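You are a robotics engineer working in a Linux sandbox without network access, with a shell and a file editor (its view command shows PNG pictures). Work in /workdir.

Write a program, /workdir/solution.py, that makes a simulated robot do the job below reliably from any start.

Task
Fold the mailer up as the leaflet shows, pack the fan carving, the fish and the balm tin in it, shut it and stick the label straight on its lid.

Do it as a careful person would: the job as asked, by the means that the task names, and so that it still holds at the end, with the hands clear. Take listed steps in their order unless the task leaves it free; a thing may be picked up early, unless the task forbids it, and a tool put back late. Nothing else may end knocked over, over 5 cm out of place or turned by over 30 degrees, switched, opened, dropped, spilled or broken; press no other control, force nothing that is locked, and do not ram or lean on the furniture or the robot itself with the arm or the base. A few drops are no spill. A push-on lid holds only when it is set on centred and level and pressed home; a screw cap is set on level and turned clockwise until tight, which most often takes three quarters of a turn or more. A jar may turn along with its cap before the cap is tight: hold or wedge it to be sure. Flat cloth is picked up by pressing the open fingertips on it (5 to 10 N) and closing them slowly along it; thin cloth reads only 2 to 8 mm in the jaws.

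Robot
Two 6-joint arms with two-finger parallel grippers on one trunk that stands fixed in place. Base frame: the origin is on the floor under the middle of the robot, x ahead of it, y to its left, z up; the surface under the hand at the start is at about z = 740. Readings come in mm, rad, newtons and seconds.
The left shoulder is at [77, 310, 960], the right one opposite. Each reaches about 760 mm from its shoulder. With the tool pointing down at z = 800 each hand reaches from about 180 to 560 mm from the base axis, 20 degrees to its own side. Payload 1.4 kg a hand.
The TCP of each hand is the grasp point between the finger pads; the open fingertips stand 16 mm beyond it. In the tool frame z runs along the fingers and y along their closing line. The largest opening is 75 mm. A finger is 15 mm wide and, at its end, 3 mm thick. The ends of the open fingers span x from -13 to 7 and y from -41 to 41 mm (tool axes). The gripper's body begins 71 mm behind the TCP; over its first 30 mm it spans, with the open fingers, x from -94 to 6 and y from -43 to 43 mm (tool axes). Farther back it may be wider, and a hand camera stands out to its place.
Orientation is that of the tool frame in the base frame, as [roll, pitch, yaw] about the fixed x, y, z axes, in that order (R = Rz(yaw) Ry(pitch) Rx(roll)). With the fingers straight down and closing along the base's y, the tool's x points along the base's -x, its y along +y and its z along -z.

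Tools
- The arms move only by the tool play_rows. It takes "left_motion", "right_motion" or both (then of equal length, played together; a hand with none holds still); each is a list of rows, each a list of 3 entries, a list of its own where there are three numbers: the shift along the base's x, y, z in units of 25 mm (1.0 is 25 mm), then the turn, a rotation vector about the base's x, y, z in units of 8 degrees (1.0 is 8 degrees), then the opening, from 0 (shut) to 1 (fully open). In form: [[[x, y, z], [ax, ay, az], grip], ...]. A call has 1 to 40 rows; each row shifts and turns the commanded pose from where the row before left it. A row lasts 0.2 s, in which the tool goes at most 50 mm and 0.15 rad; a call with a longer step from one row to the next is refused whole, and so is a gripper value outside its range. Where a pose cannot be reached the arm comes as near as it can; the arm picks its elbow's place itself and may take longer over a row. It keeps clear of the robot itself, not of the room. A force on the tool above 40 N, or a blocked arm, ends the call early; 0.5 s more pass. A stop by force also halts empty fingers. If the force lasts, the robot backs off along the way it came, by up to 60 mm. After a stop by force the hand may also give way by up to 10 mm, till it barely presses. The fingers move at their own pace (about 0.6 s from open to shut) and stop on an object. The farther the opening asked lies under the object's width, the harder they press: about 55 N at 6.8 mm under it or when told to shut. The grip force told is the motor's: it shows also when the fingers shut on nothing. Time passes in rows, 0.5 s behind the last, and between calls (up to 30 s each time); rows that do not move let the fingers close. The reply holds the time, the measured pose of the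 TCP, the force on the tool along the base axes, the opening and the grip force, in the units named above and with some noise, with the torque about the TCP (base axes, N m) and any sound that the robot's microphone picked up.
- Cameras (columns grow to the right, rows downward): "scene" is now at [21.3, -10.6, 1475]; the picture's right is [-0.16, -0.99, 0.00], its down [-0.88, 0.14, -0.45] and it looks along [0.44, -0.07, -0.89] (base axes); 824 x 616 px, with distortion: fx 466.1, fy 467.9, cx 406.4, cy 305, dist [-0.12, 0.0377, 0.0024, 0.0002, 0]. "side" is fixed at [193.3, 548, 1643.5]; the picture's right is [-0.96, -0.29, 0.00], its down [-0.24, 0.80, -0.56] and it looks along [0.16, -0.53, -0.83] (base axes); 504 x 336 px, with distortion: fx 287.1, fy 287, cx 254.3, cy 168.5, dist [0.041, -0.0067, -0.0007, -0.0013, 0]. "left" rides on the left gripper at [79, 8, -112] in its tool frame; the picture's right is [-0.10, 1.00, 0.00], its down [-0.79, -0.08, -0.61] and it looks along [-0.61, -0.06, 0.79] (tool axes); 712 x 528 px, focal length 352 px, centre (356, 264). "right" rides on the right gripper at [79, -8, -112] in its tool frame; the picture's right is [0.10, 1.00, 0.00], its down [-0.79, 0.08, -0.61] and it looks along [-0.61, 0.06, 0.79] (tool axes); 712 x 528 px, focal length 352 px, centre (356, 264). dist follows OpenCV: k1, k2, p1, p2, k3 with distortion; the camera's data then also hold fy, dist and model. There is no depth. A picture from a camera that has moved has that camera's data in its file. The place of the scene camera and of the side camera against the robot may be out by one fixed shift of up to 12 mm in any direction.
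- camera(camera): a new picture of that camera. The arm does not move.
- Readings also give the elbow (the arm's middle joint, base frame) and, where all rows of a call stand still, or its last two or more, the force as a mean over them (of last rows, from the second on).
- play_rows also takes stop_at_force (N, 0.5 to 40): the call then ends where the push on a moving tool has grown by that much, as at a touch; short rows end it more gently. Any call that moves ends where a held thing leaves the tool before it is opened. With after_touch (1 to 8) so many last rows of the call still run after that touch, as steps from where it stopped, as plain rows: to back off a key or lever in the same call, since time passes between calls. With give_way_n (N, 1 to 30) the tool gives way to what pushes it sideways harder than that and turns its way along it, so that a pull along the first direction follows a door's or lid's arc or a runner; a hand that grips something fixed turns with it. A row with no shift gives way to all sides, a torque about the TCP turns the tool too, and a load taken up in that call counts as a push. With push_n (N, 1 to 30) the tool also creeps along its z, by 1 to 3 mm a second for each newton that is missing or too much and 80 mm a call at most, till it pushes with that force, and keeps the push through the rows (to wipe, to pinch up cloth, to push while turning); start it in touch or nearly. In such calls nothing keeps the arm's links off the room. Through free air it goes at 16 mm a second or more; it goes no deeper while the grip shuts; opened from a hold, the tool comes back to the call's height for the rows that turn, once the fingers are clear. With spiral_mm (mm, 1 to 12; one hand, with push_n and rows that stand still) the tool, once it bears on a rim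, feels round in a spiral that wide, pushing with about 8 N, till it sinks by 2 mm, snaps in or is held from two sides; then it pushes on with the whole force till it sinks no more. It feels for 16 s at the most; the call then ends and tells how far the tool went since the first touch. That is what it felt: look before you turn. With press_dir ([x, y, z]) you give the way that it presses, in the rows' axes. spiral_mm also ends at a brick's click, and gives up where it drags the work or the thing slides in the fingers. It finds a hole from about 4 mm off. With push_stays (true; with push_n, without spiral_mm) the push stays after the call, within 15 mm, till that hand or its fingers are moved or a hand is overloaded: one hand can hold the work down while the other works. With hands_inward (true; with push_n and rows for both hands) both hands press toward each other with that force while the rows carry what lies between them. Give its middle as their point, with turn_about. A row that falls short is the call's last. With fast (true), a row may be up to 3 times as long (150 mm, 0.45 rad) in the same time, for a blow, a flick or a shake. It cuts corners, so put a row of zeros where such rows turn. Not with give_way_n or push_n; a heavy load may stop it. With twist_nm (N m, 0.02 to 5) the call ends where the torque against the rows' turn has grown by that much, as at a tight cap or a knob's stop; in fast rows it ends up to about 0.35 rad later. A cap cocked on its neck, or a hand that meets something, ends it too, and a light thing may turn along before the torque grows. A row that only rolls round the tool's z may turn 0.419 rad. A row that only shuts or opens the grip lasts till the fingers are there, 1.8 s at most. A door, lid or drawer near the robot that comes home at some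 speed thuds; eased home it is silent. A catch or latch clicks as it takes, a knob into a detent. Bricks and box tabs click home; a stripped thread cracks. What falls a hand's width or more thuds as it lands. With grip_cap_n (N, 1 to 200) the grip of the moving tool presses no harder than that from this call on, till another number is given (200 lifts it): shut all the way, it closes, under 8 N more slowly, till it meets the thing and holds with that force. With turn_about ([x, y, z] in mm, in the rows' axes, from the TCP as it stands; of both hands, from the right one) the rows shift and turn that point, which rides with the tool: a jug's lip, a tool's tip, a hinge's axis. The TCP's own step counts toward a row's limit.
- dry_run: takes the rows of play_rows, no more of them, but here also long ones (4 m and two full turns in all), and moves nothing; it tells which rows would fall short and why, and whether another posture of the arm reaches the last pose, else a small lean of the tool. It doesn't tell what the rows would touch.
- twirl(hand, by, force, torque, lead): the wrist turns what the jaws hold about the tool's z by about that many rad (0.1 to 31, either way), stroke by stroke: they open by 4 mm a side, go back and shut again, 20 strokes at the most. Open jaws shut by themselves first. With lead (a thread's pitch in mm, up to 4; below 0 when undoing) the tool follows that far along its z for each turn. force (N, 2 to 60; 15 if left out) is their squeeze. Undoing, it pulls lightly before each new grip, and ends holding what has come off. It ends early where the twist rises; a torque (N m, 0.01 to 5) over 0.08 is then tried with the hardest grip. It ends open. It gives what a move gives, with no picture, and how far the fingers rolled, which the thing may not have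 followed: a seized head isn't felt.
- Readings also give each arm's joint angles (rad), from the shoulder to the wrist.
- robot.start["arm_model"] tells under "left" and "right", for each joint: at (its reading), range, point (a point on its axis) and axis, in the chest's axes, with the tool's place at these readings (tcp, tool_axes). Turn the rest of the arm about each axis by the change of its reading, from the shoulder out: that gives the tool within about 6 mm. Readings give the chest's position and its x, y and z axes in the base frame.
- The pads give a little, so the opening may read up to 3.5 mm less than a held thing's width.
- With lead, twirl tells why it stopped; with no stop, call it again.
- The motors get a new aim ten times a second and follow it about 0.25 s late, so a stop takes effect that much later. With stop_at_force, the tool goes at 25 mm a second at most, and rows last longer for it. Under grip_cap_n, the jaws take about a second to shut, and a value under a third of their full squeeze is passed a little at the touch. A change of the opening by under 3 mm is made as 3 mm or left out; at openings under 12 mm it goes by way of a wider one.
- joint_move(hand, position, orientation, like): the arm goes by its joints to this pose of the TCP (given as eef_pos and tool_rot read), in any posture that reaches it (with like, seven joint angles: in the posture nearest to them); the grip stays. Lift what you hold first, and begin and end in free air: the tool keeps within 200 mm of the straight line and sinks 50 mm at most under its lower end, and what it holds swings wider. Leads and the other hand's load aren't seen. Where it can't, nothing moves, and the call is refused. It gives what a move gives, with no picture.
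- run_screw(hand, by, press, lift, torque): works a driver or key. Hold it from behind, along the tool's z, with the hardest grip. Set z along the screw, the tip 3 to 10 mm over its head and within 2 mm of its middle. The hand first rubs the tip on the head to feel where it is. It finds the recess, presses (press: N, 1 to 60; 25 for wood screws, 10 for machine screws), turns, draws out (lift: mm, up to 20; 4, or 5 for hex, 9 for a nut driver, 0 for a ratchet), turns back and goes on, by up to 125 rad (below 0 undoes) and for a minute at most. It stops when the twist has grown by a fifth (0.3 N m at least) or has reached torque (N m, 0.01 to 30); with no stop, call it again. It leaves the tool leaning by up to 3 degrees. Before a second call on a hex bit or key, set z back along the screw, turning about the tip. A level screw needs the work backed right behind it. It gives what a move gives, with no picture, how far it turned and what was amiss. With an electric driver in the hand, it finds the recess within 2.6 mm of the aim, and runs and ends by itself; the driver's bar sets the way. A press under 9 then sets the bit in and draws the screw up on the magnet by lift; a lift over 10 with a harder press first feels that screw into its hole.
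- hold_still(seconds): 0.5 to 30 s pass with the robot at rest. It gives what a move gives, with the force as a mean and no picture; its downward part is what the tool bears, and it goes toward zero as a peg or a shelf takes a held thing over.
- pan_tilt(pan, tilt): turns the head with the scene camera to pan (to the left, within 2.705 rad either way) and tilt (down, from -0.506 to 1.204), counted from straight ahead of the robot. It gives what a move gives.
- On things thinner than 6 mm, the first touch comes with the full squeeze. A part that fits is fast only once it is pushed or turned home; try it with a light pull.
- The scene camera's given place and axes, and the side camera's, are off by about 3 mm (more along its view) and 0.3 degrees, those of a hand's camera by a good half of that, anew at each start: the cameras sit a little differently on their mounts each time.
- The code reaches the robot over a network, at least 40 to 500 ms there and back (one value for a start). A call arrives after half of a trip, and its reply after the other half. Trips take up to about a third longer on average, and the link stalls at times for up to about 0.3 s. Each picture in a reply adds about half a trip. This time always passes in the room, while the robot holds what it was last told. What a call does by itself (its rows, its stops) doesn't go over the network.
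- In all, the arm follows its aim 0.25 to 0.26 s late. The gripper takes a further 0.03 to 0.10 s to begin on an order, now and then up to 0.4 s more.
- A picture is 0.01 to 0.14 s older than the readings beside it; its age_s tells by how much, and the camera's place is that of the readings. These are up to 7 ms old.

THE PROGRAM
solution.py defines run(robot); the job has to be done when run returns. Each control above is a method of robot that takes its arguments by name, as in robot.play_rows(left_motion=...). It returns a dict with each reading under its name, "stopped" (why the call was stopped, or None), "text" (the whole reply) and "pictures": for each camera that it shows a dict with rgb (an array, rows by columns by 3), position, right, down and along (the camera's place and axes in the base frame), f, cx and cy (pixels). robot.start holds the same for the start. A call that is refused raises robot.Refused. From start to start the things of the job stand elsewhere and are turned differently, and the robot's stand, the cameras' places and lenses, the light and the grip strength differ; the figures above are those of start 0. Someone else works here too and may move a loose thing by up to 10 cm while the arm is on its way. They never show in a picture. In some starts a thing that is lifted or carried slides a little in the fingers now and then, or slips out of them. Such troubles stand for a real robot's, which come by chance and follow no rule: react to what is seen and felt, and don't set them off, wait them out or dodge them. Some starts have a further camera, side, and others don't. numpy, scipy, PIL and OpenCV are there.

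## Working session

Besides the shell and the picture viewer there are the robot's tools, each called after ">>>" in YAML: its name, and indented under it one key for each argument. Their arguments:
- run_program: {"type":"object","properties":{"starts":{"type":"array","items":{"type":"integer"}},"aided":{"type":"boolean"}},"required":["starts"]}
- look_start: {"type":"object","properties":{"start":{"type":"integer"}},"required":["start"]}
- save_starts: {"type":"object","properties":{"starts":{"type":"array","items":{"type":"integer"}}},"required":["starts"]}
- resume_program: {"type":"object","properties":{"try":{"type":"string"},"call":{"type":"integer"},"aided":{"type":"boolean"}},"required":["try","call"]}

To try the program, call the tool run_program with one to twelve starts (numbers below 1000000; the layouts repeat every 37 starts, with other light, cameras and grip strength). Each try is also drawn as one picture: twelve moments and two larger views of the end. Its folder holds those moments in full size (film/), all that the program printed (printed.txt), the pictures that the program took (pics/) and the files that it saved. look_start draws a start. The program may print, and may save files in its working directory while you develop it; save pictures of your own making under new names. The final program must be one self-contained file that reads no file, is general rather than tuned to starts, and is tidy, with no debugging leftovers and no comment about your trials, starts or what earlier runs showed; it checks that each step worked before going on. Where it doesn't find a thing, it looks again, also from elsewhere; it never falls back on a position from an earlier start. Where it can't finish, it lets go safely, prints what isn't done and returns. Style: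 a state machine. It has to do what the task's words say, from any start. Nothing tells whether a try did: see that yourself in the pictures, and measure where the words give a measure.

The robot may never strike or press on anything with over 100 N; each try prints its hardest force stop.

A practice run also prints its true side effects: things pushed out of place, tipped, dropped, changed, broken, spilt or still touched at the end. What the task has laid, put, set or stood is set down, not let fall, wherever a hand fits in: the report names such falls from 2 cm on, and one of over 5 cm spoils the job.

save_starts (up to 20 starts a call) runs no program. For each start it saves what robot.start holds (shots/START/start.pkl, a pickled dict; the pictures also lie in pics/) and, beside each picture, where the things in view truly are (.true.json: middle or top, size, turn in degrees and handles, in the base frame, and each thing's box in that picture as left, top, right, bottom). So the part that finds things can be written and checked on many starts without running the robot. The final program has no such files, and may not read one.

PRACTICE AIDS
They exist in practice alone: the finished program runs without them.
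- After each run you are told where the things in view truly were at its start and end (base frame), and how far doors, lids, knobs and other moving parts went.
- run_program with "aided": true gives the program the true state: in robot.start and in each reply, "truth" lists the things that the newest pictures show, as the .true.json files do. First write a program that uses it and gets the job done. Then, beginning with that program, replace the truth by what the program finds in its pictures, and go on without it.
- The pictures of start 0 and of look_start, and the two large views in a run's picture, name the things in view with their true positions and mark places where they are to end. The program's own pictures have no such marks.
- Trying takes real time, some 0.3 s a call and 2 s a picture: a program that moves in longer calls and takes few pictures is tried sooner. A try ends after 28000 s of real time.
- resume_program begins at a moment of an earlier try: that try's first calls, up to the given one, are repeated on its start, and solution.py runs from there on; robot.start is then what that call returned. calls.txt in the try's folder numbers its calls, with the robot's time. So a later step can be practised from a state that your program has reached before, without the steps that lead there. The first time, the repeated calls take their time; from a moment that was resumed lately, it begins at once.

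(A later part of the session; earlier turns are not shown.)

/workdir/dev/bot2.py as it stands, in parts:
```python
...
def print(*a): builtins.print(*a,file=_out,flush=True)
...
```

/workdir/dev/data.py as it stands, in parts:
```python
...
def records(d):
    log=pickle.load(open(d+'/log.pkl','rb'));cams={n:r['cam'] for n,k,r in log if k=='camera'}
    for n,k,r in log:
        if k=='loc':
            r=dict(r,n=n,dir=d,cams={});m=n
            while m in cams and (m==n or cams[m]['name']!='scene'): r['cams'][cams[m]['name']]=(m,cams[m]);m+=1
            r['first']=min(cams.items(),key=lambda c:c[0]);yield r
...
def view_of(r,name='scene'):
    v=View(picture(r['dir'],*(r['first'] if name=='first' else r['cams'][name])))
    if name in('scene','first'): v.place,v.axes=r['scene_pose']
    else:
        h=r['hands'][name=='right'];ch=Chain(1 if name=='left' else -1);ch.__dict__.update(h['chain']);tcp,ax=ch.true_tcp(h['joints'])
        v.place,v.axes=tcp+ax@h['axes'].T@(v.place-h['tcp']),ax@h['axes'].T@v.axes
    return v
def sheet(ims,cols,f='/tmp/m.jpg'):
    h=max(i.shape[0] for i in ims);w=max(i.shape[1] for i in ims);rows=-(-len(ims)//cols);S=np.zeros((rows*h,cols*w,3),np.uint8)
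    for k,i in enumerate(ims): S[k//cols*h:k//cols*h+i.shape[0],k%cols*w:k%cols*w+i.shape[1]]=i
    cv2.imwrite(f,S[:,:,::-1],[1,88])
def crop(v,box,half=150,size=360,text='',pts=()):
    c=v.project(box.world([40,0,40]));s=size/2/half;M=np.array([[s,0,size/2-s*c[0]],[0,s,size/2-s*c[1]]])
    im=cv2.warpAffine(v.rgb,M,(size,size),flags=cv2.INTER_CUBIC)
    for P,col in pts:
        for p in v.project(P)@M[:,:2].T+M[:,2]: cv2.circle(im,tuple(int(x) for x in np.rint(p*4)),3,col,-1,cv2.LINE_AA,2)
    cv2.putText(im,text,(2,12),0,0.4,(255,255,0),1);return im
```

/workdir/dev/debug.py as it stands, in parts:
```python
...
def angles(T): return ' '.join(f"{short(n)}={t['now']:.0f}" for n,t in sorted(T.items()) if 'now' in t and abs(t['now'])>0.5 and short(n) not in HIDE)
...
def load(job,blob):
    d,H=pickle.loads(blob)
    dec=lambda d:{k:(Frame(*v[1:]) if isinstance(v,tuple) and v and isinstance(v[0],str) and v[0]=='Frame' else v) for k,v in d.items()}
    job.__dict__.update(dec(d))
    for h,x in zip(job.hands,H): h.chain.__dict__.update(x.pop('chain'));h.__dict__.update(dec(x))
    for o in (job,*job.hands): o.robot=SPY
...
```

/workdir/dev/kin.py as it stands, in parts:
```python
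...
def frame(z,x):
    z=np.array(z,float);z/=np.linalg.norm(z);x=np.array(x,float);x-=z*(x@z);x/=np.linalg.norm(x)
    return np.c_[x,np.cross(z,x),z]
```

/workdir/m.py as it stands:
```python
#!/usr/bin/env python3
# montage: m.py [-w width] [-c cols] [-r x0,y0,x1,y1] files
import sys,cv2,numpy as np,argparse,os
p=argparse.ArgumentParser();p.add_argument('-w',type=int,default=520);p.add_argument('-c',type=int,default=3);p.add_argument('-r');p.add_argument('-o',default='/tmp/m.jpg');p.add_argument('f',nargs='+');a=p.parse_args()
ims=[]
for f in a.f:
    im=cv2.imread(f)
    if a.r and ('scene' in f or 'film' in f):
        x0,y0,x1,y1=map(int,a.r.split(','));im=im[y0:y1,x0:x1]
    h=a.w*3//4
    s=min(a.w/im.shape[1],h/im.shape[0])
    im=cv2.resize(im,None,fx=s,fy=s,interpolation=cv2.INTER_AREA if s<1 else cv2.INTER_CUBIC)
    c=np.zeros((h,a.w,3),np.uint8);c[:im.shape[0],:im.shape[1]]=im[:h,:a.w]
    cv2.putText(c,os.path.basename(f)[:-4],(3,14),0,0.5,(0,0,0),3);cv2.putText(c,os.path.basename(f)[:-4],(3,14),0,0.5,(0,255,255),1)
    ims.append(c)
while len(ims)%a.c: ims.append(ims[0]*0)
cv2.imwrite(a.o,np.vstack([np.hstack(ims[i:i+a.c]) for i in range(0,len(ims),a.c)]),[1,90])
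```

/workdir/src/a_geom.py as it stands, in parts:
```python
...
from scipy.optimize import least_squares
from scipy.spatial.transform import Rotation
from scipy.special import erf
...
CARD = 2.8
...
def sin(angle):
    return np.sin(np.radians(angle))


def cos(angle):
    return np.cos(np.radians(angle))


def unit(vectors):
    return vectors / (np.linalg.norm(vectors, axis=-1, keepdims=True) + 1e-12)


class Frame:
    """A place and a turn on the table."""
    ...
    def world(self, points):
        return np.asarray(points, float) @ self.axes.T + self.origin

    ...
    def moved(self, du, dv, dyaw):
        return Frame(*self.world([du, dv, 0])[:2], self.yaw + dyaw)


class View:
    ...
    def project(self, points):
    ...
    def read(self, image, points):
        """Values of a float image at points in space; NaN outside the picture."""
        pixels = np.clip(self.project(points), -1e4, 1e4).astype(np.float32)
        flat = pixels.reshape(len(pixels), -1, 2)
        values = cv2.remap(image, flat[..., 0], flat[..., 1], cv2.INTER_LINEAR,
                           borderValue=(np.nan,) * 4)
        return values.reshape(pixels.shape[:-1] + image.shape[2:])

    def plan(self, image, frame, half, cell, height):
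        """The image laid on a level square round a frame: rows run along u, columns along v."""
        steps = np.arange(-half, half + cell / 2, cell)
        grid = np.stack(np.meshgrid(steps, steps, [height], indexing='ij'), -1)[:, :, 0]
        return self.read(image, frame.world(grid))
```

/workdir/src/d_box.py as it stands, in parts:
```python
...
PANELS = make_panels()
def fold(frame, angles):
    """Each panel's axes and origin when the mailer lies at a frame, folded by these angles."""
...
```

View /tmp/m.jpg

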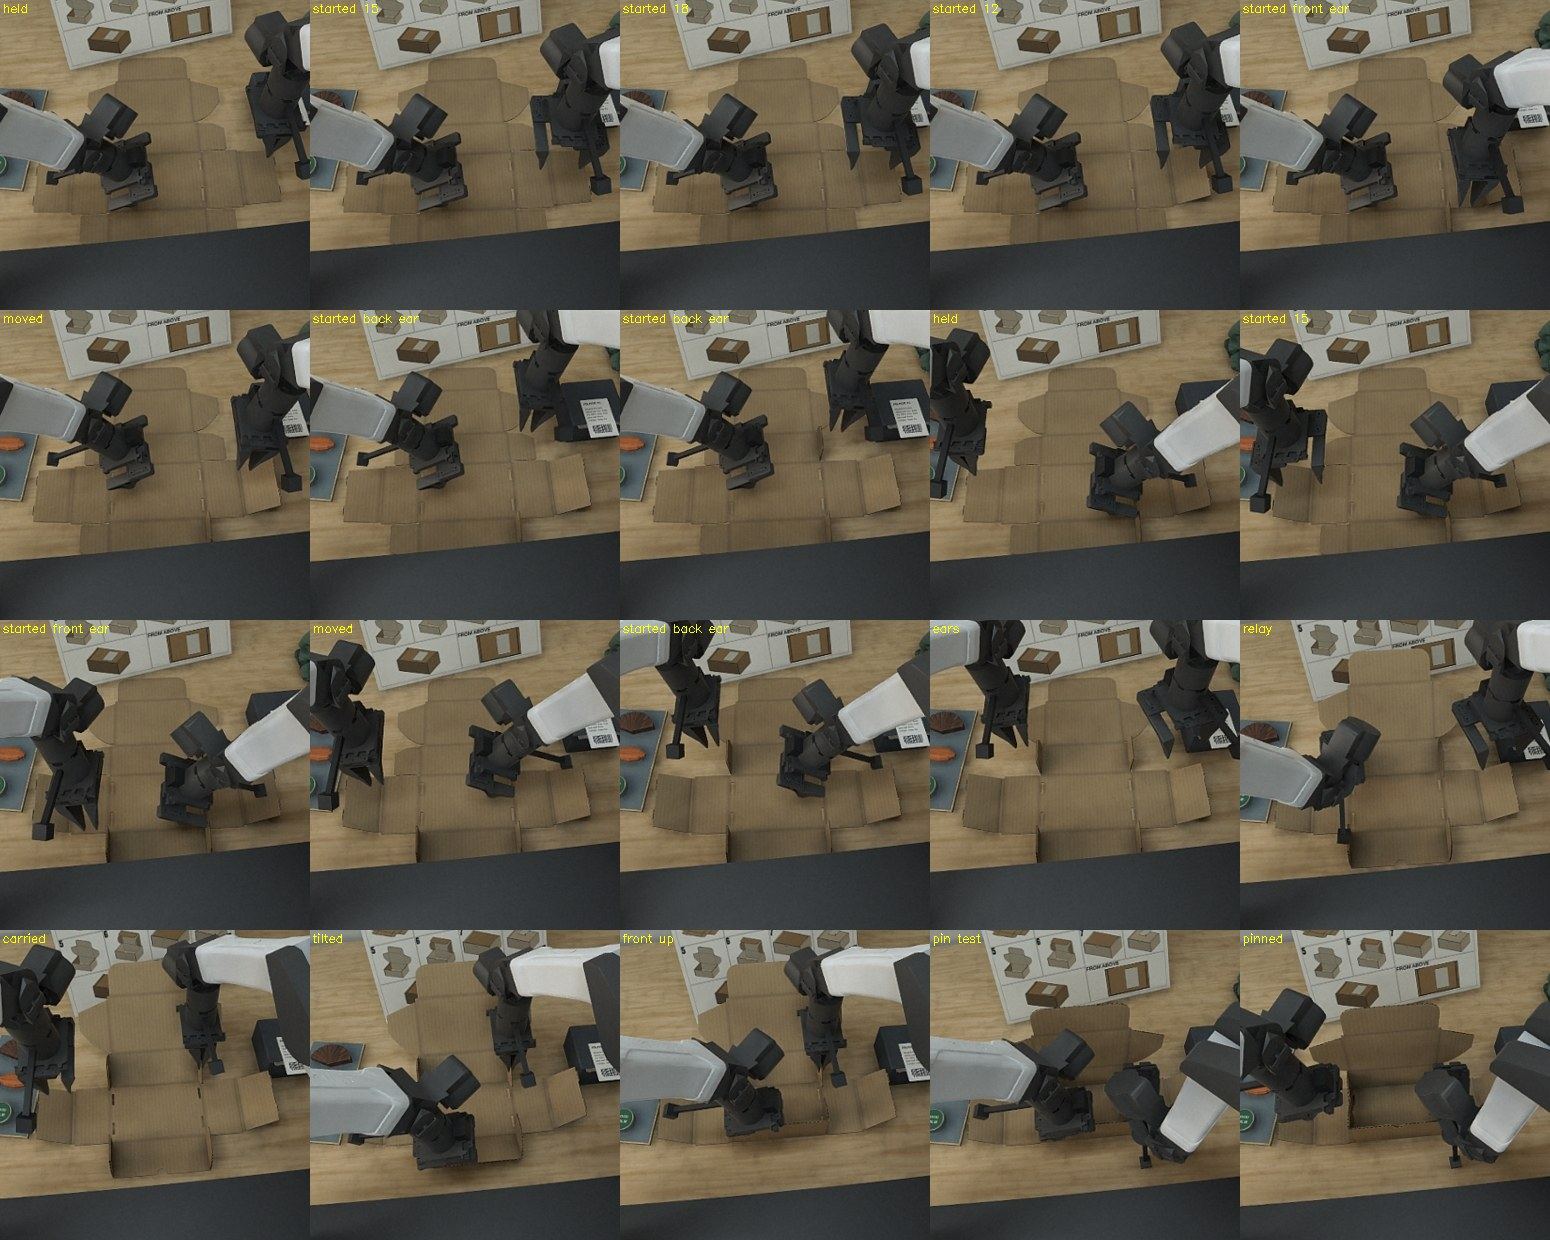

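```bash
cd /workdir; cat > src/e_sight.py <<'EOF'


def make_edges(spacing=8):
    """Points on the mailer's edges and hinges, their steps along them and their panels; each panel's borders."""
    points, steps, owners, borders = [], [], [], []
    for index, (name, (_, _, _, outline)) in enumerate(PANELS.items()):
        corners = np.array(outline, float)
        ways = np.roll(corners, -1, 0) - corners
        for corner, way in zip(corners, ways):
            count = int(np.linalg.norm(way) / spacing + 0.5)
            for point in corner + way * (np.arange(count)[:, None] + 0.5) / count:
                if all(parent != name or point @ out < hinge - 0.5 for parent, out, hinge, _ in PANELS.values()):
                    points.append([*point, 0])
                    steps.append([*way / count, 0])
                    owners.append(index)
        outward = unit(ways[:, ::-1] * [1, -1])
        outward *= np.sign(((corners - corners.mean(0)) * outward).sum(1))[:, None]
        borders.append(np.resize(np.c_[outward, (corners * outward).sum(1)], (8, 3)))
    return np.array(points), np.array(steps), np.array(owners), np.array(borders).transpose(0, 2, 1)


EDGE_POINTS, EDGE_STEPS, EDGE_PANELS, BORDERS = make_edges()
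WAYS = 12


def visible_edges(frame, angles, eye):
    """The edge points, with their steps and panels, that the mailer itself does not hide from an eye."""
    axes, origins = map(np.array, zip(*list(fold(frame, angles).values())[1:]))
    points = np.einsum('nij,nj->ni', axes[EDGE_PANELS], EDGE_POINTS) + origins[EDGE_PANELS]
    steps = np.einsum('nij,nj->ni', axes[EDGE_PANELS], EDGE_STEPS)
    local, rays = (points - origins[:, None]) @ axes, unit(eye - points) @ axes
    reach = -local[..., 2] / (rays[..., 2] + 1e-9)
    crossing = local[..., :2] + rays[..., :2] * reach[..., None]
    shown = ~((crossing @ BORDERS[:, :2] < BORDERS[:, 2:]).all(2) & (reach > 2)).any(0)
    return points[shown], steps[shown], EDGE_PANELS[shown]


def warmth(rgb):
    """How much redder than blue colours are; card and wood are warm, the arms are not."""
    logs = np.log(rgb.astype(np.float32) + 4)
    return logs[..., 0] - logs[..., 2]


class Edges:
    """For each pixel of a view and each direction: how much speaks for an edge or a crease of the card there."""

    def __init__(self, view, card_warmth, shrink=1):
        self.view, self.shrink = view, shrink
        rgb = cv2.resize(view.rgb.astype(np.float32), None, None, 1 / shrink, 1 / shrink, cv2.INTER_AREA)
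        shade = np.log(rgb[..., :2].mean(2) + 8)
        warm = cv2.GaussianBlur(warmth(rgb), (0, 0), 1) > card_warmth - 0.3
        warm = cv2.dilate(warm.astype(np.float32), np.ones((5, 5)))
        rows, columns = np.mgrid[-6:7, -6:7]
        energies = []
        for angle in np.arange(WAYS) * 180 / WAYS:
            along, across = columns * cos(angle) + rows * sin(angle), rows * cos(angle) - columns * sin(angle)
            bell = np.exp(-across**2 / 2 - along**2 / 14)
            step, line = across * bell, (np.average(across**2, weights=bell) - across**2) * bell
            energies.append(sum(cv2.filter2D(shade, -1, 2 * kernel / np.abs(kernel).sum())**2
                                for kernel in (step, line)))
        floor = 0.025**2 + 0.6 * np.mean(energies, 0)
        self.maps = np.concatenate([
            (np.minimum(energy / (floor + 1.6 * cv2.GaussianBlur(energy, (0, 0), 2.5)), 1) - 0.25) * warm
            for energy in energies])
        self.size = np.array(shade.shape[::-1])

    def pixels(self, points):
        return (self.view.project(points) + 0.5) / self.shrink - 0.5

    def sample(self, frame, angles):
        """The visible edge points, their directions in the picture, their weights and their panels."""
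        points, steps, panels = visible_edges(frame, angles, self.view.place)
        pixels = self.pixels(points)
        strides = self.pixels(points + steps) - pixels
        lengths, directions = np.linalg.norm(strides, axis=1), unit(strides)
        one, other = cKDTree(pixels).query_pairs(5, output_type='ndarray').T
        apart = pixels[one] - pixels[other]
        along = (apart * directions[one]).sum(1)
        overlap = (np.exp((along**2 - (apart**2).sum(1)) / 4) * (1 - np.abs(along) / 5)
                   * (directions[one] * directions[other]).sum(1)**8)
        lengths = np.minimum(lengths / 5, 1)
        crowd = lengths + sum(np.bincount(a, overlap * lengths[b], len(points)) for a, b in ((one, other), (other, one)))
        ways = np.rint(np.arctan2(strides[:, 1], strides[:, 0]) / np.pi * WAYS) % WAYS
        return points, ways, lengths / np.maximum(crowd, 1), panels

    def support(self, pixels, ways):
        """The evidence at pixels, given as one row for each edge point."""
        inside = ((pixels > 1) & (pixels < self.size - 2)).all(2)
        rows = pixels[..., 1] + (ways * self.size[1])[:, None].astype(np.float32)
        return inside * cv2.remap(self.maps, pixels[..., 0], rows, cv2.INTER_LINEAR)

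    def score(self, frame, angles):
        points, ways, weights, _ = self.sample(frame, angles)
        return weights @ self.support(self.pixels(points)[:, None].astype(np.float32), ways)[:, 0]

    def search(self, frame, angles, reach, cell, swing):
        """The best score within reach and swing of a frame, and its frame."""
        points, ways, weights, _ = self.sample(frame, angles)
        shifts = np.arange(-reach, reach + cell / 2, cell)
        shifts = np.stack(np.meshgrid(shifts, shifts, [1]), -1).reshape(-1, 3).astype(np.float32)
        best = -np.inf, frame
        for yaw in np.linspace(-swing, swing, 2 * int(swing / cell * 2.5) + 1):
            turned = frame.moved(0, 0, yaw).world(frame.local(points))
            pixels = self.pixels(turned)
            slopes = [self.pixels(turned + axis) - pixels for axis in frame.axes.T[:2]]
            scores = weights @ self.support(shifts @ np.stack([*slopes, pixels], 1).astype(np.float32), ways)
            if scores.max() > best[0]:
                best = scores.max(), frame.moved(*shifts[scores.argmax(), :2], yaw)
        return best


def fit_hinge(sights, frame, angles, name, choices):
    """The angle, out of some choices, at which a hinge agrees best with the sights."""
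    scores = np.array([sum(edges.score(frame, {**angles, name: angle}) for edges in sights) for angle in choices])
    return choices[np.argmax(scores - np.minimum(np.abs(choices - angles[name]) / 10, 0.5))]
EOF
sed -i 's/^from scipy.spatial.transform import Rotation/from scipy.spatial import cKDTree\nfrom scipy.spatial.transform import Rotation/' src/a_geom.py
cat > dev/v1.py <<'EOF'
exec(open('/workdir/dev/data.py').read())
cv2.setNumThreads(1)
rng=np.random.default_rng(0);out={}
for d in sys.argv[1:]:
    R=list(records(d));v0=view_of(R[0],'first');b0=Frame(*R[0]['dbg'][1])
    cw=np.nanmedian(v0.plan(warmth(v0.rgb),b0,50,5,CARD))
    for r in R:
        t=time.time();v=view_of(r);E=Edges(v,cw);t1=time.time();T=Frame(*r['box']);A={n:r['all'].get(n,0) for n in PANELS}
        b=T.moved(*rng.uniform(-1,1,3)*[10,10,3])
        s,b=E.search(b,A,18,1.5,5);s,b=E.search(b,A,1.5,0.3,0.6);t2=time.time()
        P,w,wt,_=E.sample(b,A);obs=(wt*(E.support(E.pixels(P)[:,None].astype(np.float32),w)[:,0]!=0)).sum()
        out.setdefault(r['tag'][:9],[]).append([*T.local(b.origin)[:2],b.yaw-T.yaw,s,s/obs*10])
    print(d,cw,t1-t,t2-t1,time.time()-t2,len(P))
for k,e in out.items():
    e=np.array(e);print('%-10s'%k,len(e),'mean',e.mean(0),'maxabs',np.abs(e[:,:3]).max(0),'min',e[:,3:].min(0))
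EOF
OMP_NUM_THREADS=1 python3 dev/v1.py runs/081_start{12,23,19,3,31}
```

```text
runs/081_start12 0.75348043 0.35161423683166504 0.05867815017700195 0.0011484622955322266 226
runs/081_start23 0.42461932 0.3843228816986084 0.05760931968688965 0.0011327266693115234 199
runs/081_start19 0.5200483 0.4063587188720703 0.10626053810119629 0.0014395713806152344 370
runs/081_start3 0.5406643 0.3637728691101074 0.1150662899017334 0.0013093948364257812 447
runs/081_start31 0.4635885 0.3894493579864502 0.12562203407287598 0.0013663768768310547 447
drag       10 mean [ -0.2  -0.7   0.1 123.3   4.2] maxabs [1.3 1.8 0.3] min [87.1  3.1]
held       10 mean [  0.3  -0.2   0.1 119.6   4.4] maxabs [1.  2.  0.3] min [105.1   4.2]
started 1  16 mean [  0.2  -0.5   0.1 108.8   4. ] maxabs [1.3 2.4 0.4] min [94.   3.5]
started f  10 mean [ 0.2  0.1  0.1 97.3  4. ] maxabs [0.9 2.3 0.5] min [79.2  3.6]
moved      10 mean [  0.7  -0.1   0.1 116.4   4.2] maxabs [1.3 1.2 0.4] min [99.4  3.9]
started b  11 mean [  0.6   0.2   0.1 112.8   4.2] maxabs [1.4 1.5 0.3] min [94.9  3.8]
ears       5 mean [  0.4   0.1   0.1 137.7   4.6] maxabs [0.9 1.3 0.2] min [122.5   4.4]
relay      5 mean [  0.5  -0.2   0.1 115.1   4.2] maxabs [1.7 1.3 0.3] min [108.6   4.1]
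carried    5 mean [  0.1   0.3   0.2 112.1   3.7] maxabs [0.7 2.7 0.3] min [98.4  3.4]
tilted     5 mean [ 0.3  0.1  0.3 88.1  3.8] maxabs [0.6 1.1 0.6] min [77.   3.4]
front up   5 mean [-0.7  0.2  0.3 90.3  3.8] maxabs [1.5 1.4 0.6] min [74.2  3.3]
pin test   7 mean [-0.2 -0.2  0.1 72.   4. ] maxabs [2.  1.6 0.4] min [66.8  3.7]
pinned     5 mean [-0.6 -0.8  0.1 94.2  4.3] maxabs [1.5 2.5 0.4] min [80.2  3.9]
lifted     5 mean [-0.3 -1.1 -0.2 92.   4.2] maxabs [2.  2.6 0.8] min [81.5  3.8]
locked     3 mean [ 0.4 -0.9  0.1 67.4  3.9] maxabs [1.4 2.2 0.2] min [62.7  3.8]
swapped    3 mean [ -0.1  -0.4   0.3 116.    4.8] maxabs [0.6 1.1 0.4] min [111.    4.7]
lifted2    3 mean [-0.7 -0.1  0.3 94.9  3.9] maxabs [1.1 1.4 0.6] min [89.8  3.8]
locked2    3 mean [-0.8 -0.8  0.  86.2  4.4] maxabs [2.2 1.6 0.2] min [83.4  4.4]
pack       8 mean [  0.3  -0.7   0.  114.5   5. ] maxabs [1.2 1.6 0.4] min [105.8   4.7]
over fan   3 mean [  0.2  -0.5   0.1 113.5   5. ] maxabs [0.7 1.7 0.2] min [107.6   4.8]
over fish  3 mean [  0.5  -0.7   0.1 111.5   4.9] maxabs [1.2 1.5 0.1] min [105.8   4.7]
over balm  2 mean [  0.   -1.2   0.2 117.6   5. ] maxabs [0.1 1.9 0.2] min [111.    4.9]
packed     2 mean [ -0.1  -1.   -0.  116.5   4.9] maxabs [0.5 1.6 0. ] min [108.5   4.8]
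placed     2 mean [  0.4  -1.    0.2 113.6   4.8] maxabs [0.8 1.8 0.2] min [105.4   4.6]
lid held   2 mean [ -0.   -1.    0.2 106.3   4.6] maxabs [0.3 1.4 0.2] min [96.5  4.4]
tuck star  2 mean [ 1.9 -1.3  0.3 57.9  3.5] maxabs [4.9 2.6 0.5] min [52.2  3.3]
tucked     2 mean [ 4.8 -3.4 -0.7 55.6  2.9] maxabs [9.5 5.2 1.3] min [32.8  2. ]
wing       2 mean [ 0.8 -0.1  0.  86.4  4. ] maxabs [0.8 0.2 0.1] min [79.   3.7]
wings      2 mean [-2.1 -0.7  0.  75.   3.7] maxabs [3.4 1.3 0.1] min [74.3  3.7]
shut       2 mean [-0.4 -0.2  0.3 62.5  5.1] maxabs [1.  0.3 0.4] min [58.6  5. ]
label      2 mean [-0.6 -0.2  0.3 62.   5. ] maxabs [1.1 0.3 0.5] min [57.9  4.9]
label hel  2 mean [ 0.3  0.5 -0.1 27.4  3.9] maxabs [0.4 1.3 0.6] min [17.5  3.4]
end        2 mean [-0.7 -0.7  0.2 62.4  4.9] maxabs [1.  0.7 0.4] min [59.9  4.8]
```

```bash
cd /workdir; cat > dev/v2.py <<'EOF'
exec(open('/workdir/dev/data.py').read())
cv2.setNumThreads(1)
rng=np.random.default_rng(0);out={}
for d in sys.argv[1:]:
    R=list(records(d));v0=view_of(R[0],'first');b0=Frame(*R[0]['dbg'][1])
    cw=np.nanmedian(v0.plan(warmth(v0.rgb),b0,50,5,CARD))
    for r in R:
        tag=r['tag'];h=[c for c in r['cams'] if c!='scene'];W=h[0] if h else ''
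        Q={'started 1':[(W+' inner',30,0,60)],'started f':[(W+' front ear',90,0,120)],'started b':[(W+' back ear',90,0,120)],'tilted':[('front',28,0,70)],'front up':[('front',89,0,93)],'pin test':[('front',89,40,93)],
           'pinned':[('front',89,40,93)],'lifted':[('left outer',30,0,70)],'lifted2':[('right outer',30,0,70)],'tucked':[('tuck',65,0,110)],'tuck star':[('tuck',35,0,110)],'wings':[('left wing',95,0,130),('right wing',95,0,130),('tuck',65,0,110)],'shut':[('lid',90,0,93)]}.get(tag[:9],[])
        for n,a0,lo,hi in Q:
            if n not in PANELS: continue
            E=Edges(view_of(r),cw);T=Frame(*r['box']);A={n:r['all'].get(n,0) for n in PANELS};tr=A[n];A[n]=a0
            b=T.moved(*rng.uniform(-1,1,3)*[10,10,3])
            s,b=E.search(b,A,18,1.5,5);s,b=E.search(b,A,1.5,0.3,0.6)
            H=[Edges(view_of(r,c),cw,3) for c in h];C=np.arange(lo,hi,1.5)
            f=lambda S:fit_hinge(S,b,A,n,C)
            out.setdefault(tag[:9]+':'+n.split()[-1],[]).append('%d%s/%d'%(tr,'' if n in r['now'] else '?',f([E]))+('/%d/%d'%(f(H),f([E]+H)) if H else ''))
for k,e in out.items(): print(k,*e)
EOF
export OMP_NUM_THREADS=1; (python3 dev/v2.py runs/081_start{12,23,19,3,31} > /tmp/a.txt & python3 dev/v2.py runs/081_start{17,20,22,26,8} > /tmp/b.txt; wait); cat /tmp/a.txt /tmp/b.txt
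```

```text
started 1:inner 32/33/27/28 29/30/28/27 0/1/9/4 0/3/9/3 30/30/31/30 31/30/18/24 25/27/21/21 7/7/0/3 36/33/31/33 0/1/4/1 0/1/1/1 0/3/0/0 28/27/19/25 32/30/31/30 5/0/7/6 30/21/13/13
started f:ear 91/90/90/90 88/87/88/88 90/88/90/88 91/91/87/88 92/88/90/88 94/90/91/91 88/85/88/87 88/90/87/87 88/84/87/87 90/90/91/91
started b:ear 91/88/91/90 88/88/88/88 0/4/0/0 88/85/90/87 87/90/87/88 87/82/88/87 93/93/93/93 90/90/90/90 88/90/87/87 88/85/90/88 88/87/90/90
tilted:front 29/28/25/27 28/27/25/25 29/28/28/28 29/28/28/28 28/28/27/27
front up:front 87/88 89/88 89/88 87/88 89/88
pin test:front 89/44/89/89 90/43/88/88 90/49/89/89 89/53/88/88 77/59/76/77 75/58/76/76 88/40/88/88
pinned:front 89/89 90/88 90/91 89/89 88/88
lifted:outer 74?/31 3?/31 83?/37 74?/31 76?/31
lifted2:outer 4?/33 3?/30 2?/31
tuck star:tuck 37/40 60/58
tucked:tuck 37/40 60/67
wings:wing 95/94 103/105 1/0 82/81
wings:tuck 29?/30 56?/61
shut:lid 54/54 54/57
started 1:inner 29/28/27/27 30/30/19/22 37/31/34/34 0/0/7/0 0/1/4/1 29/22/16/21 30/31/16/22 30/30/28/28 28/28/22/25 29/27/15/24 33/30/31/31 30/28/19/22
started f:ear 91/87/88/88 89/108/90/90 90/87/91/88 89/91/88/90 91/87/87/87 88/87/90/90 92/88/85/87 93/0/90/90 92/87/88/87 88/88/88/88
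started b:ear 90/87/90/90 88/87/90/90 89/87/90/88 87/51/87/87 89/87/88/88 89/90/93/90 90/87/88/87 90/105/90/90 88/84/87/87 87/87/88/88
tilted:front 29/28/30/28 28/28/27/27 27/28/28/28 28/28/27/27 28/27/16/16
front up:front 89/90 89/90 88/90 89/90 89/49
pin test:front 89/47/89/89 90/46/88/88 89/43/89/89 90/43/89/89 89/44/86/86
pinned:front 89/89 90/88 90/89 90/89 89/88
lifted:outer 79?/33 78?/34 4?/31 0?/1 79?/33
lifted2:outer 3?/31 63?/31
```

```bash
cd /workdir; python3 - <<'EOF'
p='src/e_sight.py';s=open(p).read()
a=s.index("    def __init__(self, view, card_warmth");b=s.index("        rows, columns = np.mgrid")
s=s[:a]+'''    def __init__(self, view, frame, shrink=1):
        self.view, self.frame, self.shrink = view, frame, shrink
        rgb = cv2.resize(view.rgb.astype(np.float32), None, None, 1 / shrink, 1 / shrink, cv2.INTER_AREA)
        shade = np.log(rgb[..., :2].mean(2) + 8)
        card_warmth, card_shade = [np.nanpercentile(view.plan(image, frame.moved(60, 0, 0), 170, 8, 0), 65)
                                   for image in (warmth(view.rgb), view.shade)]
        warm = cv2.GaussianBlur(warmth(rgb), (0, 0), 1) > card_warmth - 0.3
        gripper = cv2.erode(np.float32(~warm & (shade < card_shade)), np.ones((2, 2)))
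        warm = cv2.dilate(np.float32(warm), np.ones((5, 5))) * (1 - cv2.dilate(gripper, np.ones((8, 8)), anchor=(3, 3)))
'''+s[b:]
s=s.replace("def fit_hinge(sights, frame, angles","def fit_hinge(sights, angles").replace("edges.score(frame, {**","edges.score(edges.frame, {**")
open(p,'w').write(s)
p='dev/v2.py';s=open(p).read()
s=s.replace("E=Edges(view_of(r),cw);T=Frame(*r['box']);","T=Frame(*r['box']);E=Edges(view_of(r),T);").replace("H=[Edges(view_of(r,c),cw,3) for c in h];","E.frame=b;H=[Edges(view_of(r,c),b,3) for c in h]\n            for x in H: x.frame=x.search(b,A,4,0.7,1.2)[1]\n            ").replace("fit_hinge(S,b,A","fit_hinge(S,A")
s=s.replace("for k,e in out","""            if H and abs(f(H)-tr)>8 or abs(f([E])-tr)>8 and n in r['now'] and tag!='pin test':
                for x in [E]+H: IM.append(crop(x.view,b,*((130,380) if x is E else (400,380)),f'{d[-2:]} {n} {tr} {f([x])}',[(visible_edges(x.frame,{**A,n:tr},x.view.place)[0],(0,255,0))]))
if IM: sheet(IM[:12],4)
for k,e in out""").replace("out={}","out={};IM=[]")
open(p,'w').write(s)
EOF
export OMP_NUM_THREADS=1; (python3 dev/v2.py runs/081_start{12,23,19,3,31} > /tmp/a.txt ; python3 dev/v2.py runs/081_start{17,20,22,26,8} > /tmp/b.txt; wait); cat /tmp/a.txt /tmp/b.txt
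```

```text
started 1:inner 32/30/31/31 29/28/30/30 0/1/4/3 0/3/4/3 30/30/31/30 31/30/36/31 25/27/31/31 7/9/9/9 36/33/42/40 0/1/1/1 0/3/1/3 0/3/30/0 28/27/31/28 32/30/39/33 5/0/10/7 30/4/30/28
started f:ear 91/90/90/90 88/87/87/87 90/88/90/90 91/91/90/90 92/88/91/90 94/90/94/94 88/84/90/90 88/90/88/90 88/84/90/88 90/90/91/91
started b:ear 91/87/90/90 88/88/87/87 0/4/3/4 88/85/88/87 87/90/90/90 87/82/88/85 93/93/96/94 90/90/91/90 88/90/87/87 88/85/88/87 88/87/93/91
tilted:front 29/28/28/28 28/27/28/28 29/28/30/28 29/28/28/28 28/28/28/28
front up:front 87/88 89/18 89/42 87/88 89/43
pin test:front 89/46/86/88 90/43/88/88 90/49/89/89 89/89/88/88 77/59/80/80 75/58/77/77 88/40/88/88
pinned:front 89/89 90/89 90/91 89/89 88/88
lifted:outer 74?/31 3?/31 83?/37 74?/31 76?/31
lifted2:outer 4?/33 3?/30 2?/31
tuck star:tuck 37/40 60/58
tucked:tuck 37/40 60/66
wings:wing 95/94 103/105 1/1 82/81
wings:tuck 29?/30 56?/61
shut:lid 54/54 54/57
started 1:inner 29/30/30/30 30/30/36/33 37/31/34/34 0/0/1/0 0/0/6/3 29/22/30/28 30/30/33/31 30/30/36/33 28/28/31/30 29/27/28/28 33/30/40/34 30/30/36/31
started f:ear 91/87/90/90 89/108/90/90 90/87/91/91 89/91/90/90 91/87/90/88 88/87/90/88 92/88/90/90 93/0/93/93 92/87/90/90 88/88/90/90
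started b:ear 90/87/90/90 88/87/91/90 89/87/88/88 87/100/90/90 89/87/90/88 89/88/91/90 90/87/90/88 90/105/93/93 88/84/87/85 87/87/90/90
tilted:front 29/28/30/28 28/28/28/28 27/28/28/28 28/28/28/28 28/27/28/27
front up:front 89/90 89/90 88/90 89/91 89/48
pin test:front 89/47/88/88 90/46/88/88 89/43/88/88 90/47/88/88 89/44/88/88
pinned:front 89/89 90/88 90/89 90/89 89/89
lifted:outer 79?/33 78?/34 4?/31 0?/1 79?/33
lifted2:outer 3?/31 63?/31
```

View /tmp/m.jpg

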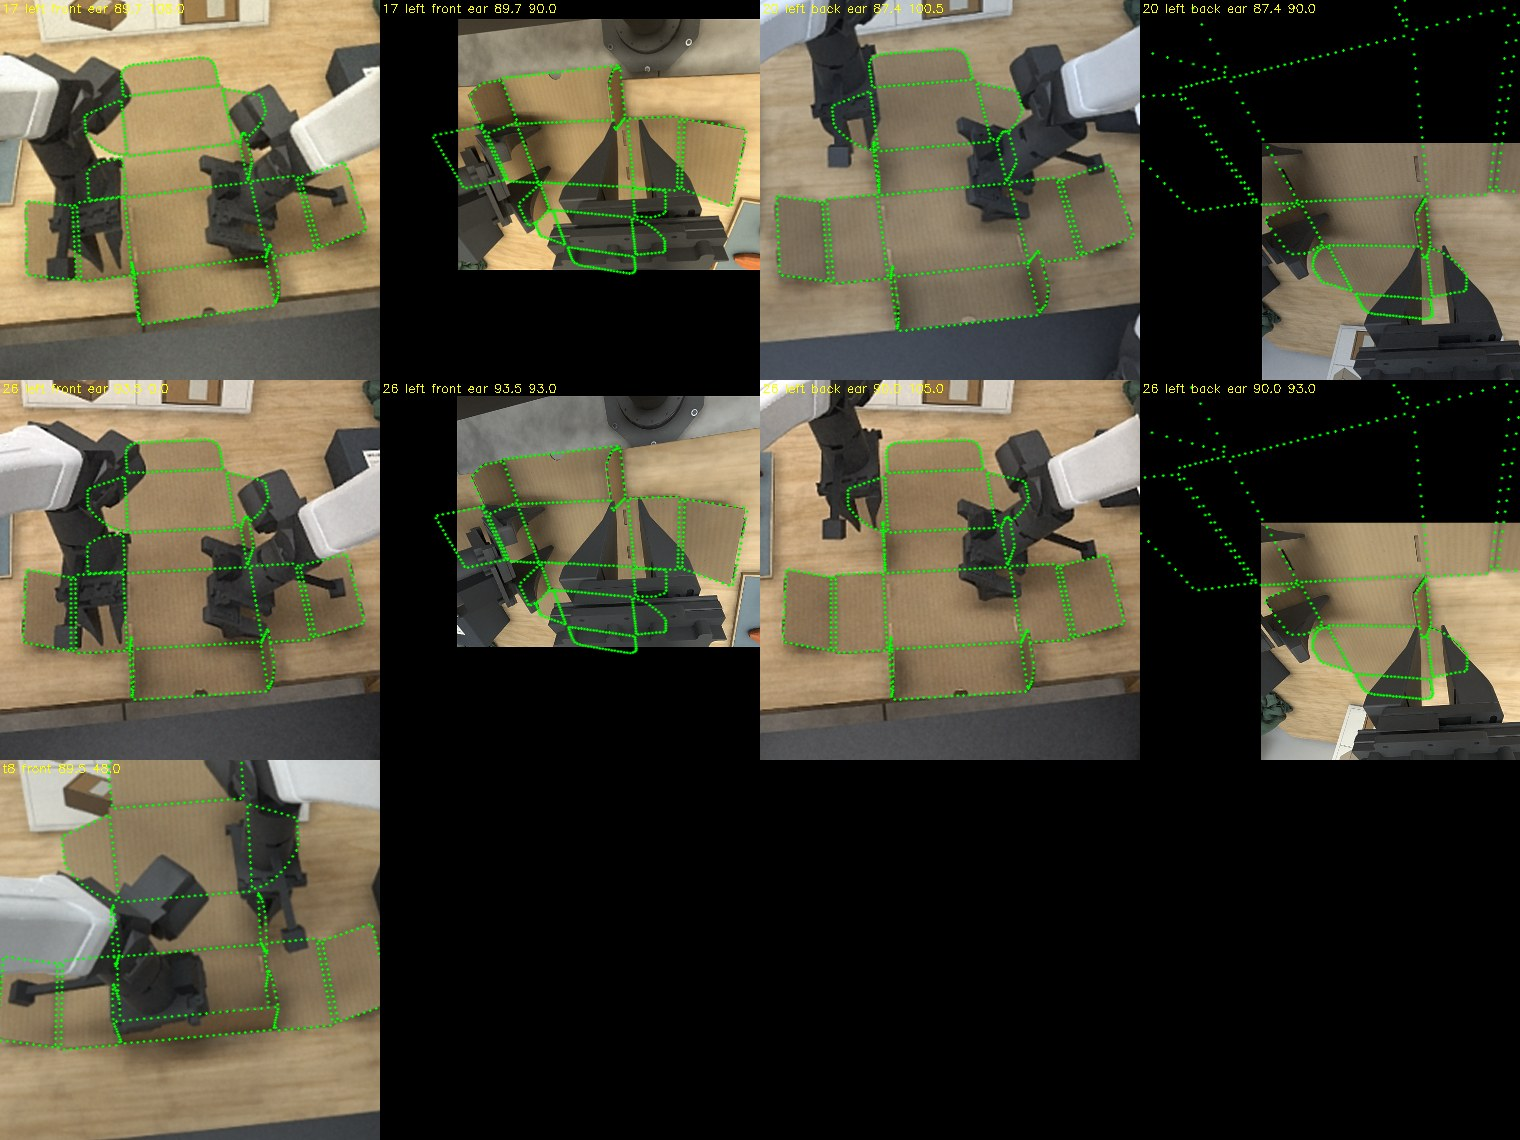

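```bash
cd /workdir; d=runs/081_start; python3 m.py -w 500 -c 3 ${d}12/c515_left.png ${d}12/c538_left.png ${d}12/c561_left.png ${d}23/c569_left.png ${d}19/c618_left.png ${d}19/c641_left.png ${d}12/c719_right.png ${d}12/c729_right.png ${d}12/c728_scene.png; python3 - <<'EOF'
import json
for i in (0,12,19):
    t=json.load(open(f'/workdir/shots/{i}/truth.json'))
    print({k:{a:b for a,b in v.items() if a in('centre','size','yaw')} for k,v in t.items() if not k.startswith('mailer') and isinstance(v,dict)})
EOF
```

```text
{'fan carving': {'centre': [550.0, 215.0, 757.0], 'size': [97.0, 54.0, 16.0], 'yaw': -90.0}, 'fish': {'centre': [470.0, 216.0, 757.0], 'size': [92.0, 35.0, 17.0], 'yaw': -90.0}, 'balm tin': {'centre': [390.0, 215.0, 757.0], 'size': [49.0, 49.0, 16.0], 'yaw': -90.0}, 'label': {'centre': [463.0, -449.0, 815.0], 'size': [60.0, 90.0, 0.0], 'yaw': -93.0}, 'yellow duster': {'centre': [308.0, 366.0, 758.0]}}
{'fan carving': {'centre': [600.0, 265.0, 757.0], 'size': [97.0, 54.0, 16.0], 'yaw': -90.0}, 'fish': {'centre': [520.0, 266.0, 757.0], 'size': [92.0, 35.0, 17.0], 'yaw': -90.0}, 'balm tin': {'centre': [440.0, 265.0, 757.0], 'size': [49.0, 49.0, 16.0], 'yaw': -90.0}, 'label': {'centre': [512.0, -383.0, 815.0], 'size': [60.0, 90.0, 0.0], 'yaw': -96.0}, 'yellow duster': {'centre': [358.0, 416.0, 758.0]}, 'label feeder': {'centre': [550.0, -387.0, 777.0], 'size': [120.0, 118.0, 75.0], 'yaw': -96.0}, 'blue duster': {'centre': [583.0, 424.0, 755.0]}, 'order board': {'centre': [520.0, 265.0, 744.0], 'size': [130.0, 250.0, 9.0], 'yaw': -90.0}}
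{'fan carving': {'centre': [523.0, 326.0, 757.0], 'size': [97.0, 54.0, 16.0], 'yaw': -103.0}, 'fish': {'centre': [446.0, 345.0, 757.0], 'size': [92.0, 35.0, 17.0], 'yaw': -103.0}, 'balm tin': {'centre': [367.0, 363.0, 757.0], 'size': [49.0, 49.0, 16.0], 'yaw': -103.0}, 'label': {'centre': [411.0, -269.0, 815.0], 'size': [60.0, 90.0, 0.0], 'yaw': -77.0}, 'order board': {'centre': [445.0, 344.0, 744.0], 'size': [130.0, 250.0, 9.0], 'yaw': -103.0}}
```

View /tmp/m.jpg

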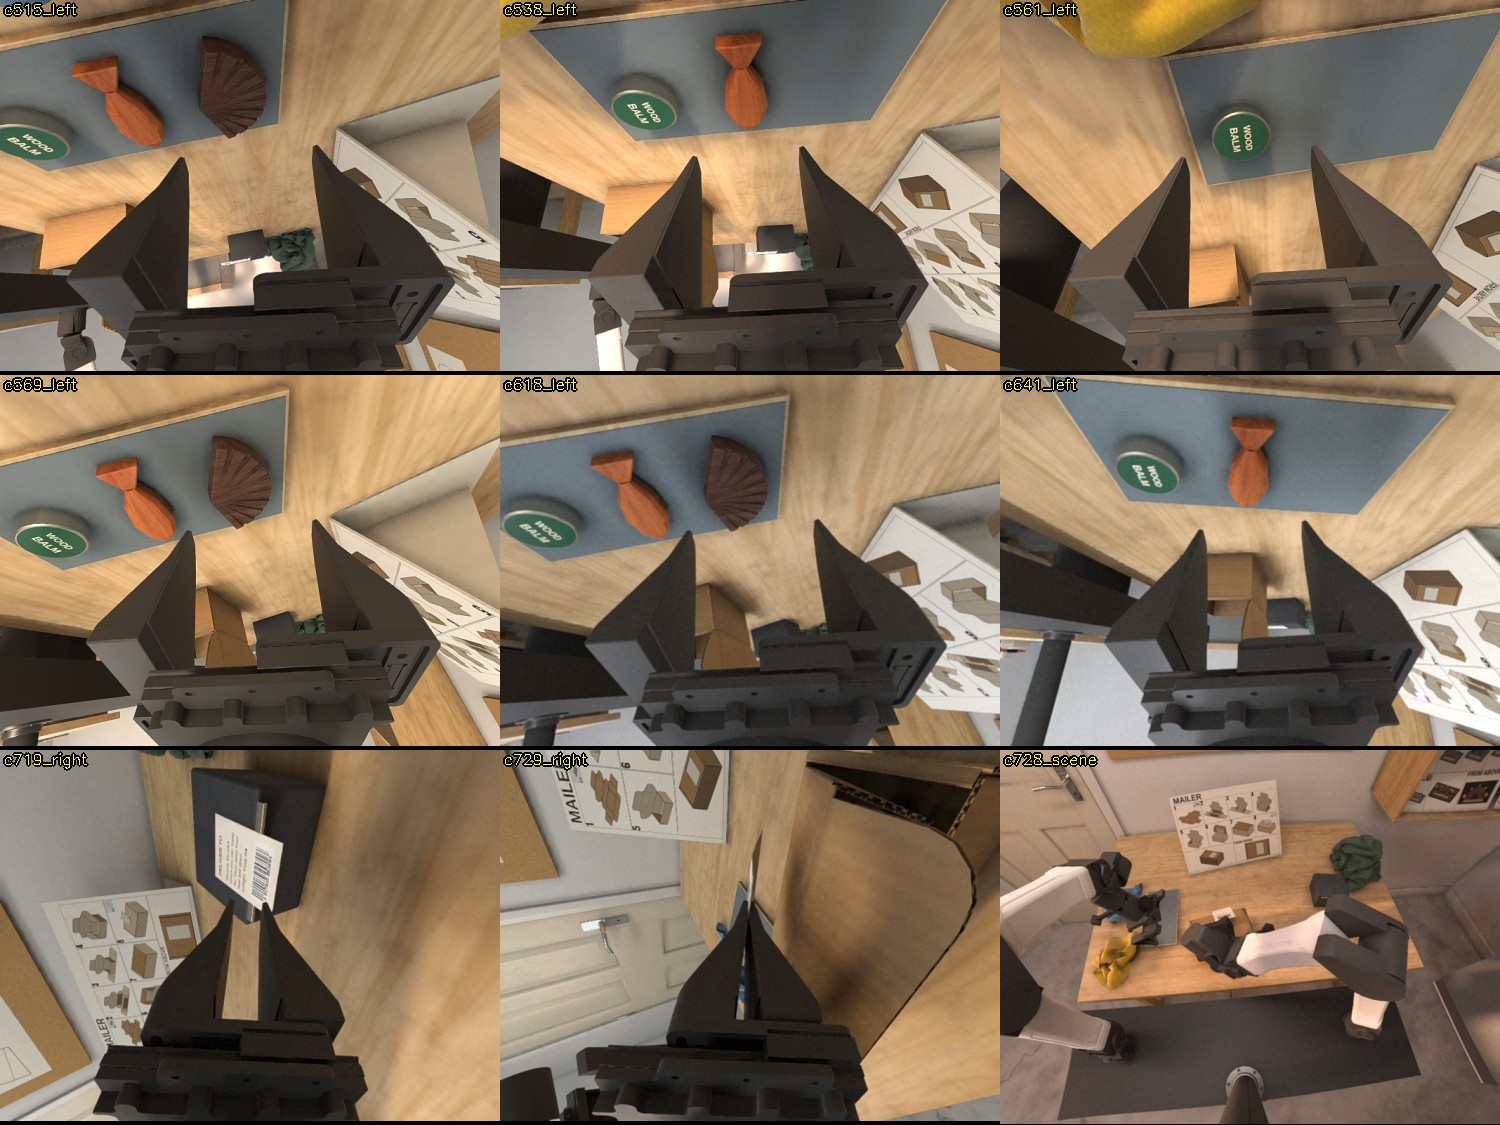

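```bash
cd /workdir; cat > dev/x7.py <<'EOF'
exec(open('/workdir/dev/data.py').read())
import json
np.set_printoptions(precision=2)
def tint(rgb):
    l=np.log(rgb.astype(np.float32)+4);return np.stack([l[...,0]-l[...,1],l[...,1]-l[...,2],l[...,:2].mean(-1)],-1)
S={};ims=[]
def stats(v,things,key,ref):
    f=tint(v.rgb);p=v.plan(f,ref,200,5,0).reshape(-1,3);p=p[np.isfinite(p[:,0])]
    w=p[:,0]+p[:,1];p=p[w>np.percentile(w,65)-0.2];t=np.median(p[p[:,2]>np.median(p[:,2])],0)
    S.setdefault((key,'table'),[]).append(t)
    for n,(fr,h) in things.items():
        if n=='label': P=[[u,w,h] for u in range(-40,41,4) for w in range(-26,27,4)]
        elif n=='balm tin': P=[[15*cos(a),15*sin(a),h] for a in range(0,360,10)]
        else: P=[[u,w,h] for u in range(-8,9,2) for w in range(-20,1,2)]
        S.setdefault((key,n),[]).append(np.nanmedian(v.read(f,fr.world(P)[:,None])[:,0],0)-t)
        if n=='fish': S.setdefault((key,'board'),[]).append(np.nanmedian(v.read(f,fr.world([[-38,w,9] for w in range(-40,40,4)])[:,None])[:,0],0)-t)
def tt(r,n):
    a,b=[Frame(*f) for f in r['dbg']];t=r['truth'][n];return Frame(*b.world(a.local(t['centre']))[:2],t['yaw']+90),t['centre'][2]-740+8*(n!='label')
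for d in sorted(glob.glob('runs/081_*')+glob.glob('runs/079_*')+glob.glob('runs/076_*')):
    R=list(records(d))
    if not R: continue
    r=R[0];st=int(d.split('start')[1]);r=dict(r,truth=json.load(open(f'shots/{st%37}/truth.json')))
    stats(view_of(r,'first'),{n:tt(r,n) for n in('fish','fan carving','balm tin','label') if n in r['truth']},'scene',Frame(*r['box']).moved(100,0,0))
    for r in R:
        if r['tag'].startswith('over') or r['tag']=='label':
            n=r['tag'].replace('over ','');v=view_of(r,'right' if n=='label' else 'left');stats(v,{n:tt(r,n)},'hand',tt(r,n)[0])
            im=np.nan_to_num(v.plan(v.rgb.astype(np.float32),tt(r,n)[0],60,0.4,tt(r,n)[1])).astype(np.uint8);im[::25,::2]=255;im[::2,::25]=255;ims.append(im)
        if r['tag']=='packed': stats(view_of(r),{n:tt(r,n) for n in('fish','fan carving','balm tin')},'inbox',Frame(*r['box']).moved(100,0,0))
for k,e in S.items(): e=np.array(e);print(k,len(e),np.median(e,0),e.min(0),e.max(0))
sheet(ims,5)
EOF
python3 dev/x7.py
```

```text
('scene', 'table') 25 [0.15 0.29 5.09] [0.1  0.19 4.85] [0.34 0.4  5.26]
('scene', 'fish') 25 [ 0.38  0.19 -0.12] [ 0.35  0.15 -0.24] [ 0.39  0.21 -0.1 ]
('scene', 'board') 25 [-0.25 -0.31 -0.3 ] [-0.27 -0.33 -0.37] [-0.24 -0.29 -0.26]
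('scene', 'fan carving') 25 [ 0.11 -0.13 -0.8 ] [ 0.09 -0.17 -0.96] [ 0.13 -0.1  -0.74]
('scene', 'balm tin') 25 [-0.56 -0.06 -0.63] [-0.65 -0.08 -0.68] [-0.52 -0.02 -0.56]
('scene', 'label') 25 [-0.15 -0.25  0.3 ] [-0.18 -0.29  0.23] [-0.15 -0.24  0.37]
('hand', 'table') 10 [0.2  0.32 5.32] [0.12 0.23 5.01] [0.23 0.35 5.37]
('hand', 'fan carving') 3 [ 0.12 -0.11 -1.09] [ 0.12 -0.12 -1.11] [ 0.13 -0.09 -1.06]
('hand', 'fish') 3 [ 0.42  0.23 -0.46] [ 0.41  0.22 -0.55] [ 0.43  0.25 -0.46]
('hand', 'board') 3 [-0.24 -0.29 -0.54] [-0.25 -0.3  -0.55] [-0.24 -0.27 -0.49]
('hand', 'balm tin') 2 [-0.68 -0.01 -1.08] [-0.72 -0.02 -1.09] [-0.64 -0.   -1.06]
('inbox', 'table') 2 [0.24 0.34 5.01] [0.14 0.29 4.9 ] [0.34 0.39 5.11]
('inbox', 'fish') 2 [ 0.39  0.16 -0.42] [ 0.38  0.15 -0.44] [ 0.39  0.17 -0.4 ]
('inbox', 'board') 2 [ 0.07 -0.14 -0.9 ] [ 0.06 -0.15 -0.94] [ 0.07 -0.13 -0.86]
('inbox', 'fan carving') 2 [ 0.08 -0.15 -0.98] [ 0.07 -0.16 -0.99] [ 0.08 -0.15 -0.97]
('inbox', 'balm tin') 2 [-0.58 -0.05 -1.12] [-0.64 -0.07 -1.14] [-0.52 -0.04 -1.1 ]
('hand', 'label') 2 [-0.15 -0.23  0.33] [-0.15 -0.23  0.28] [-0.14 -0.23  0.38]
```

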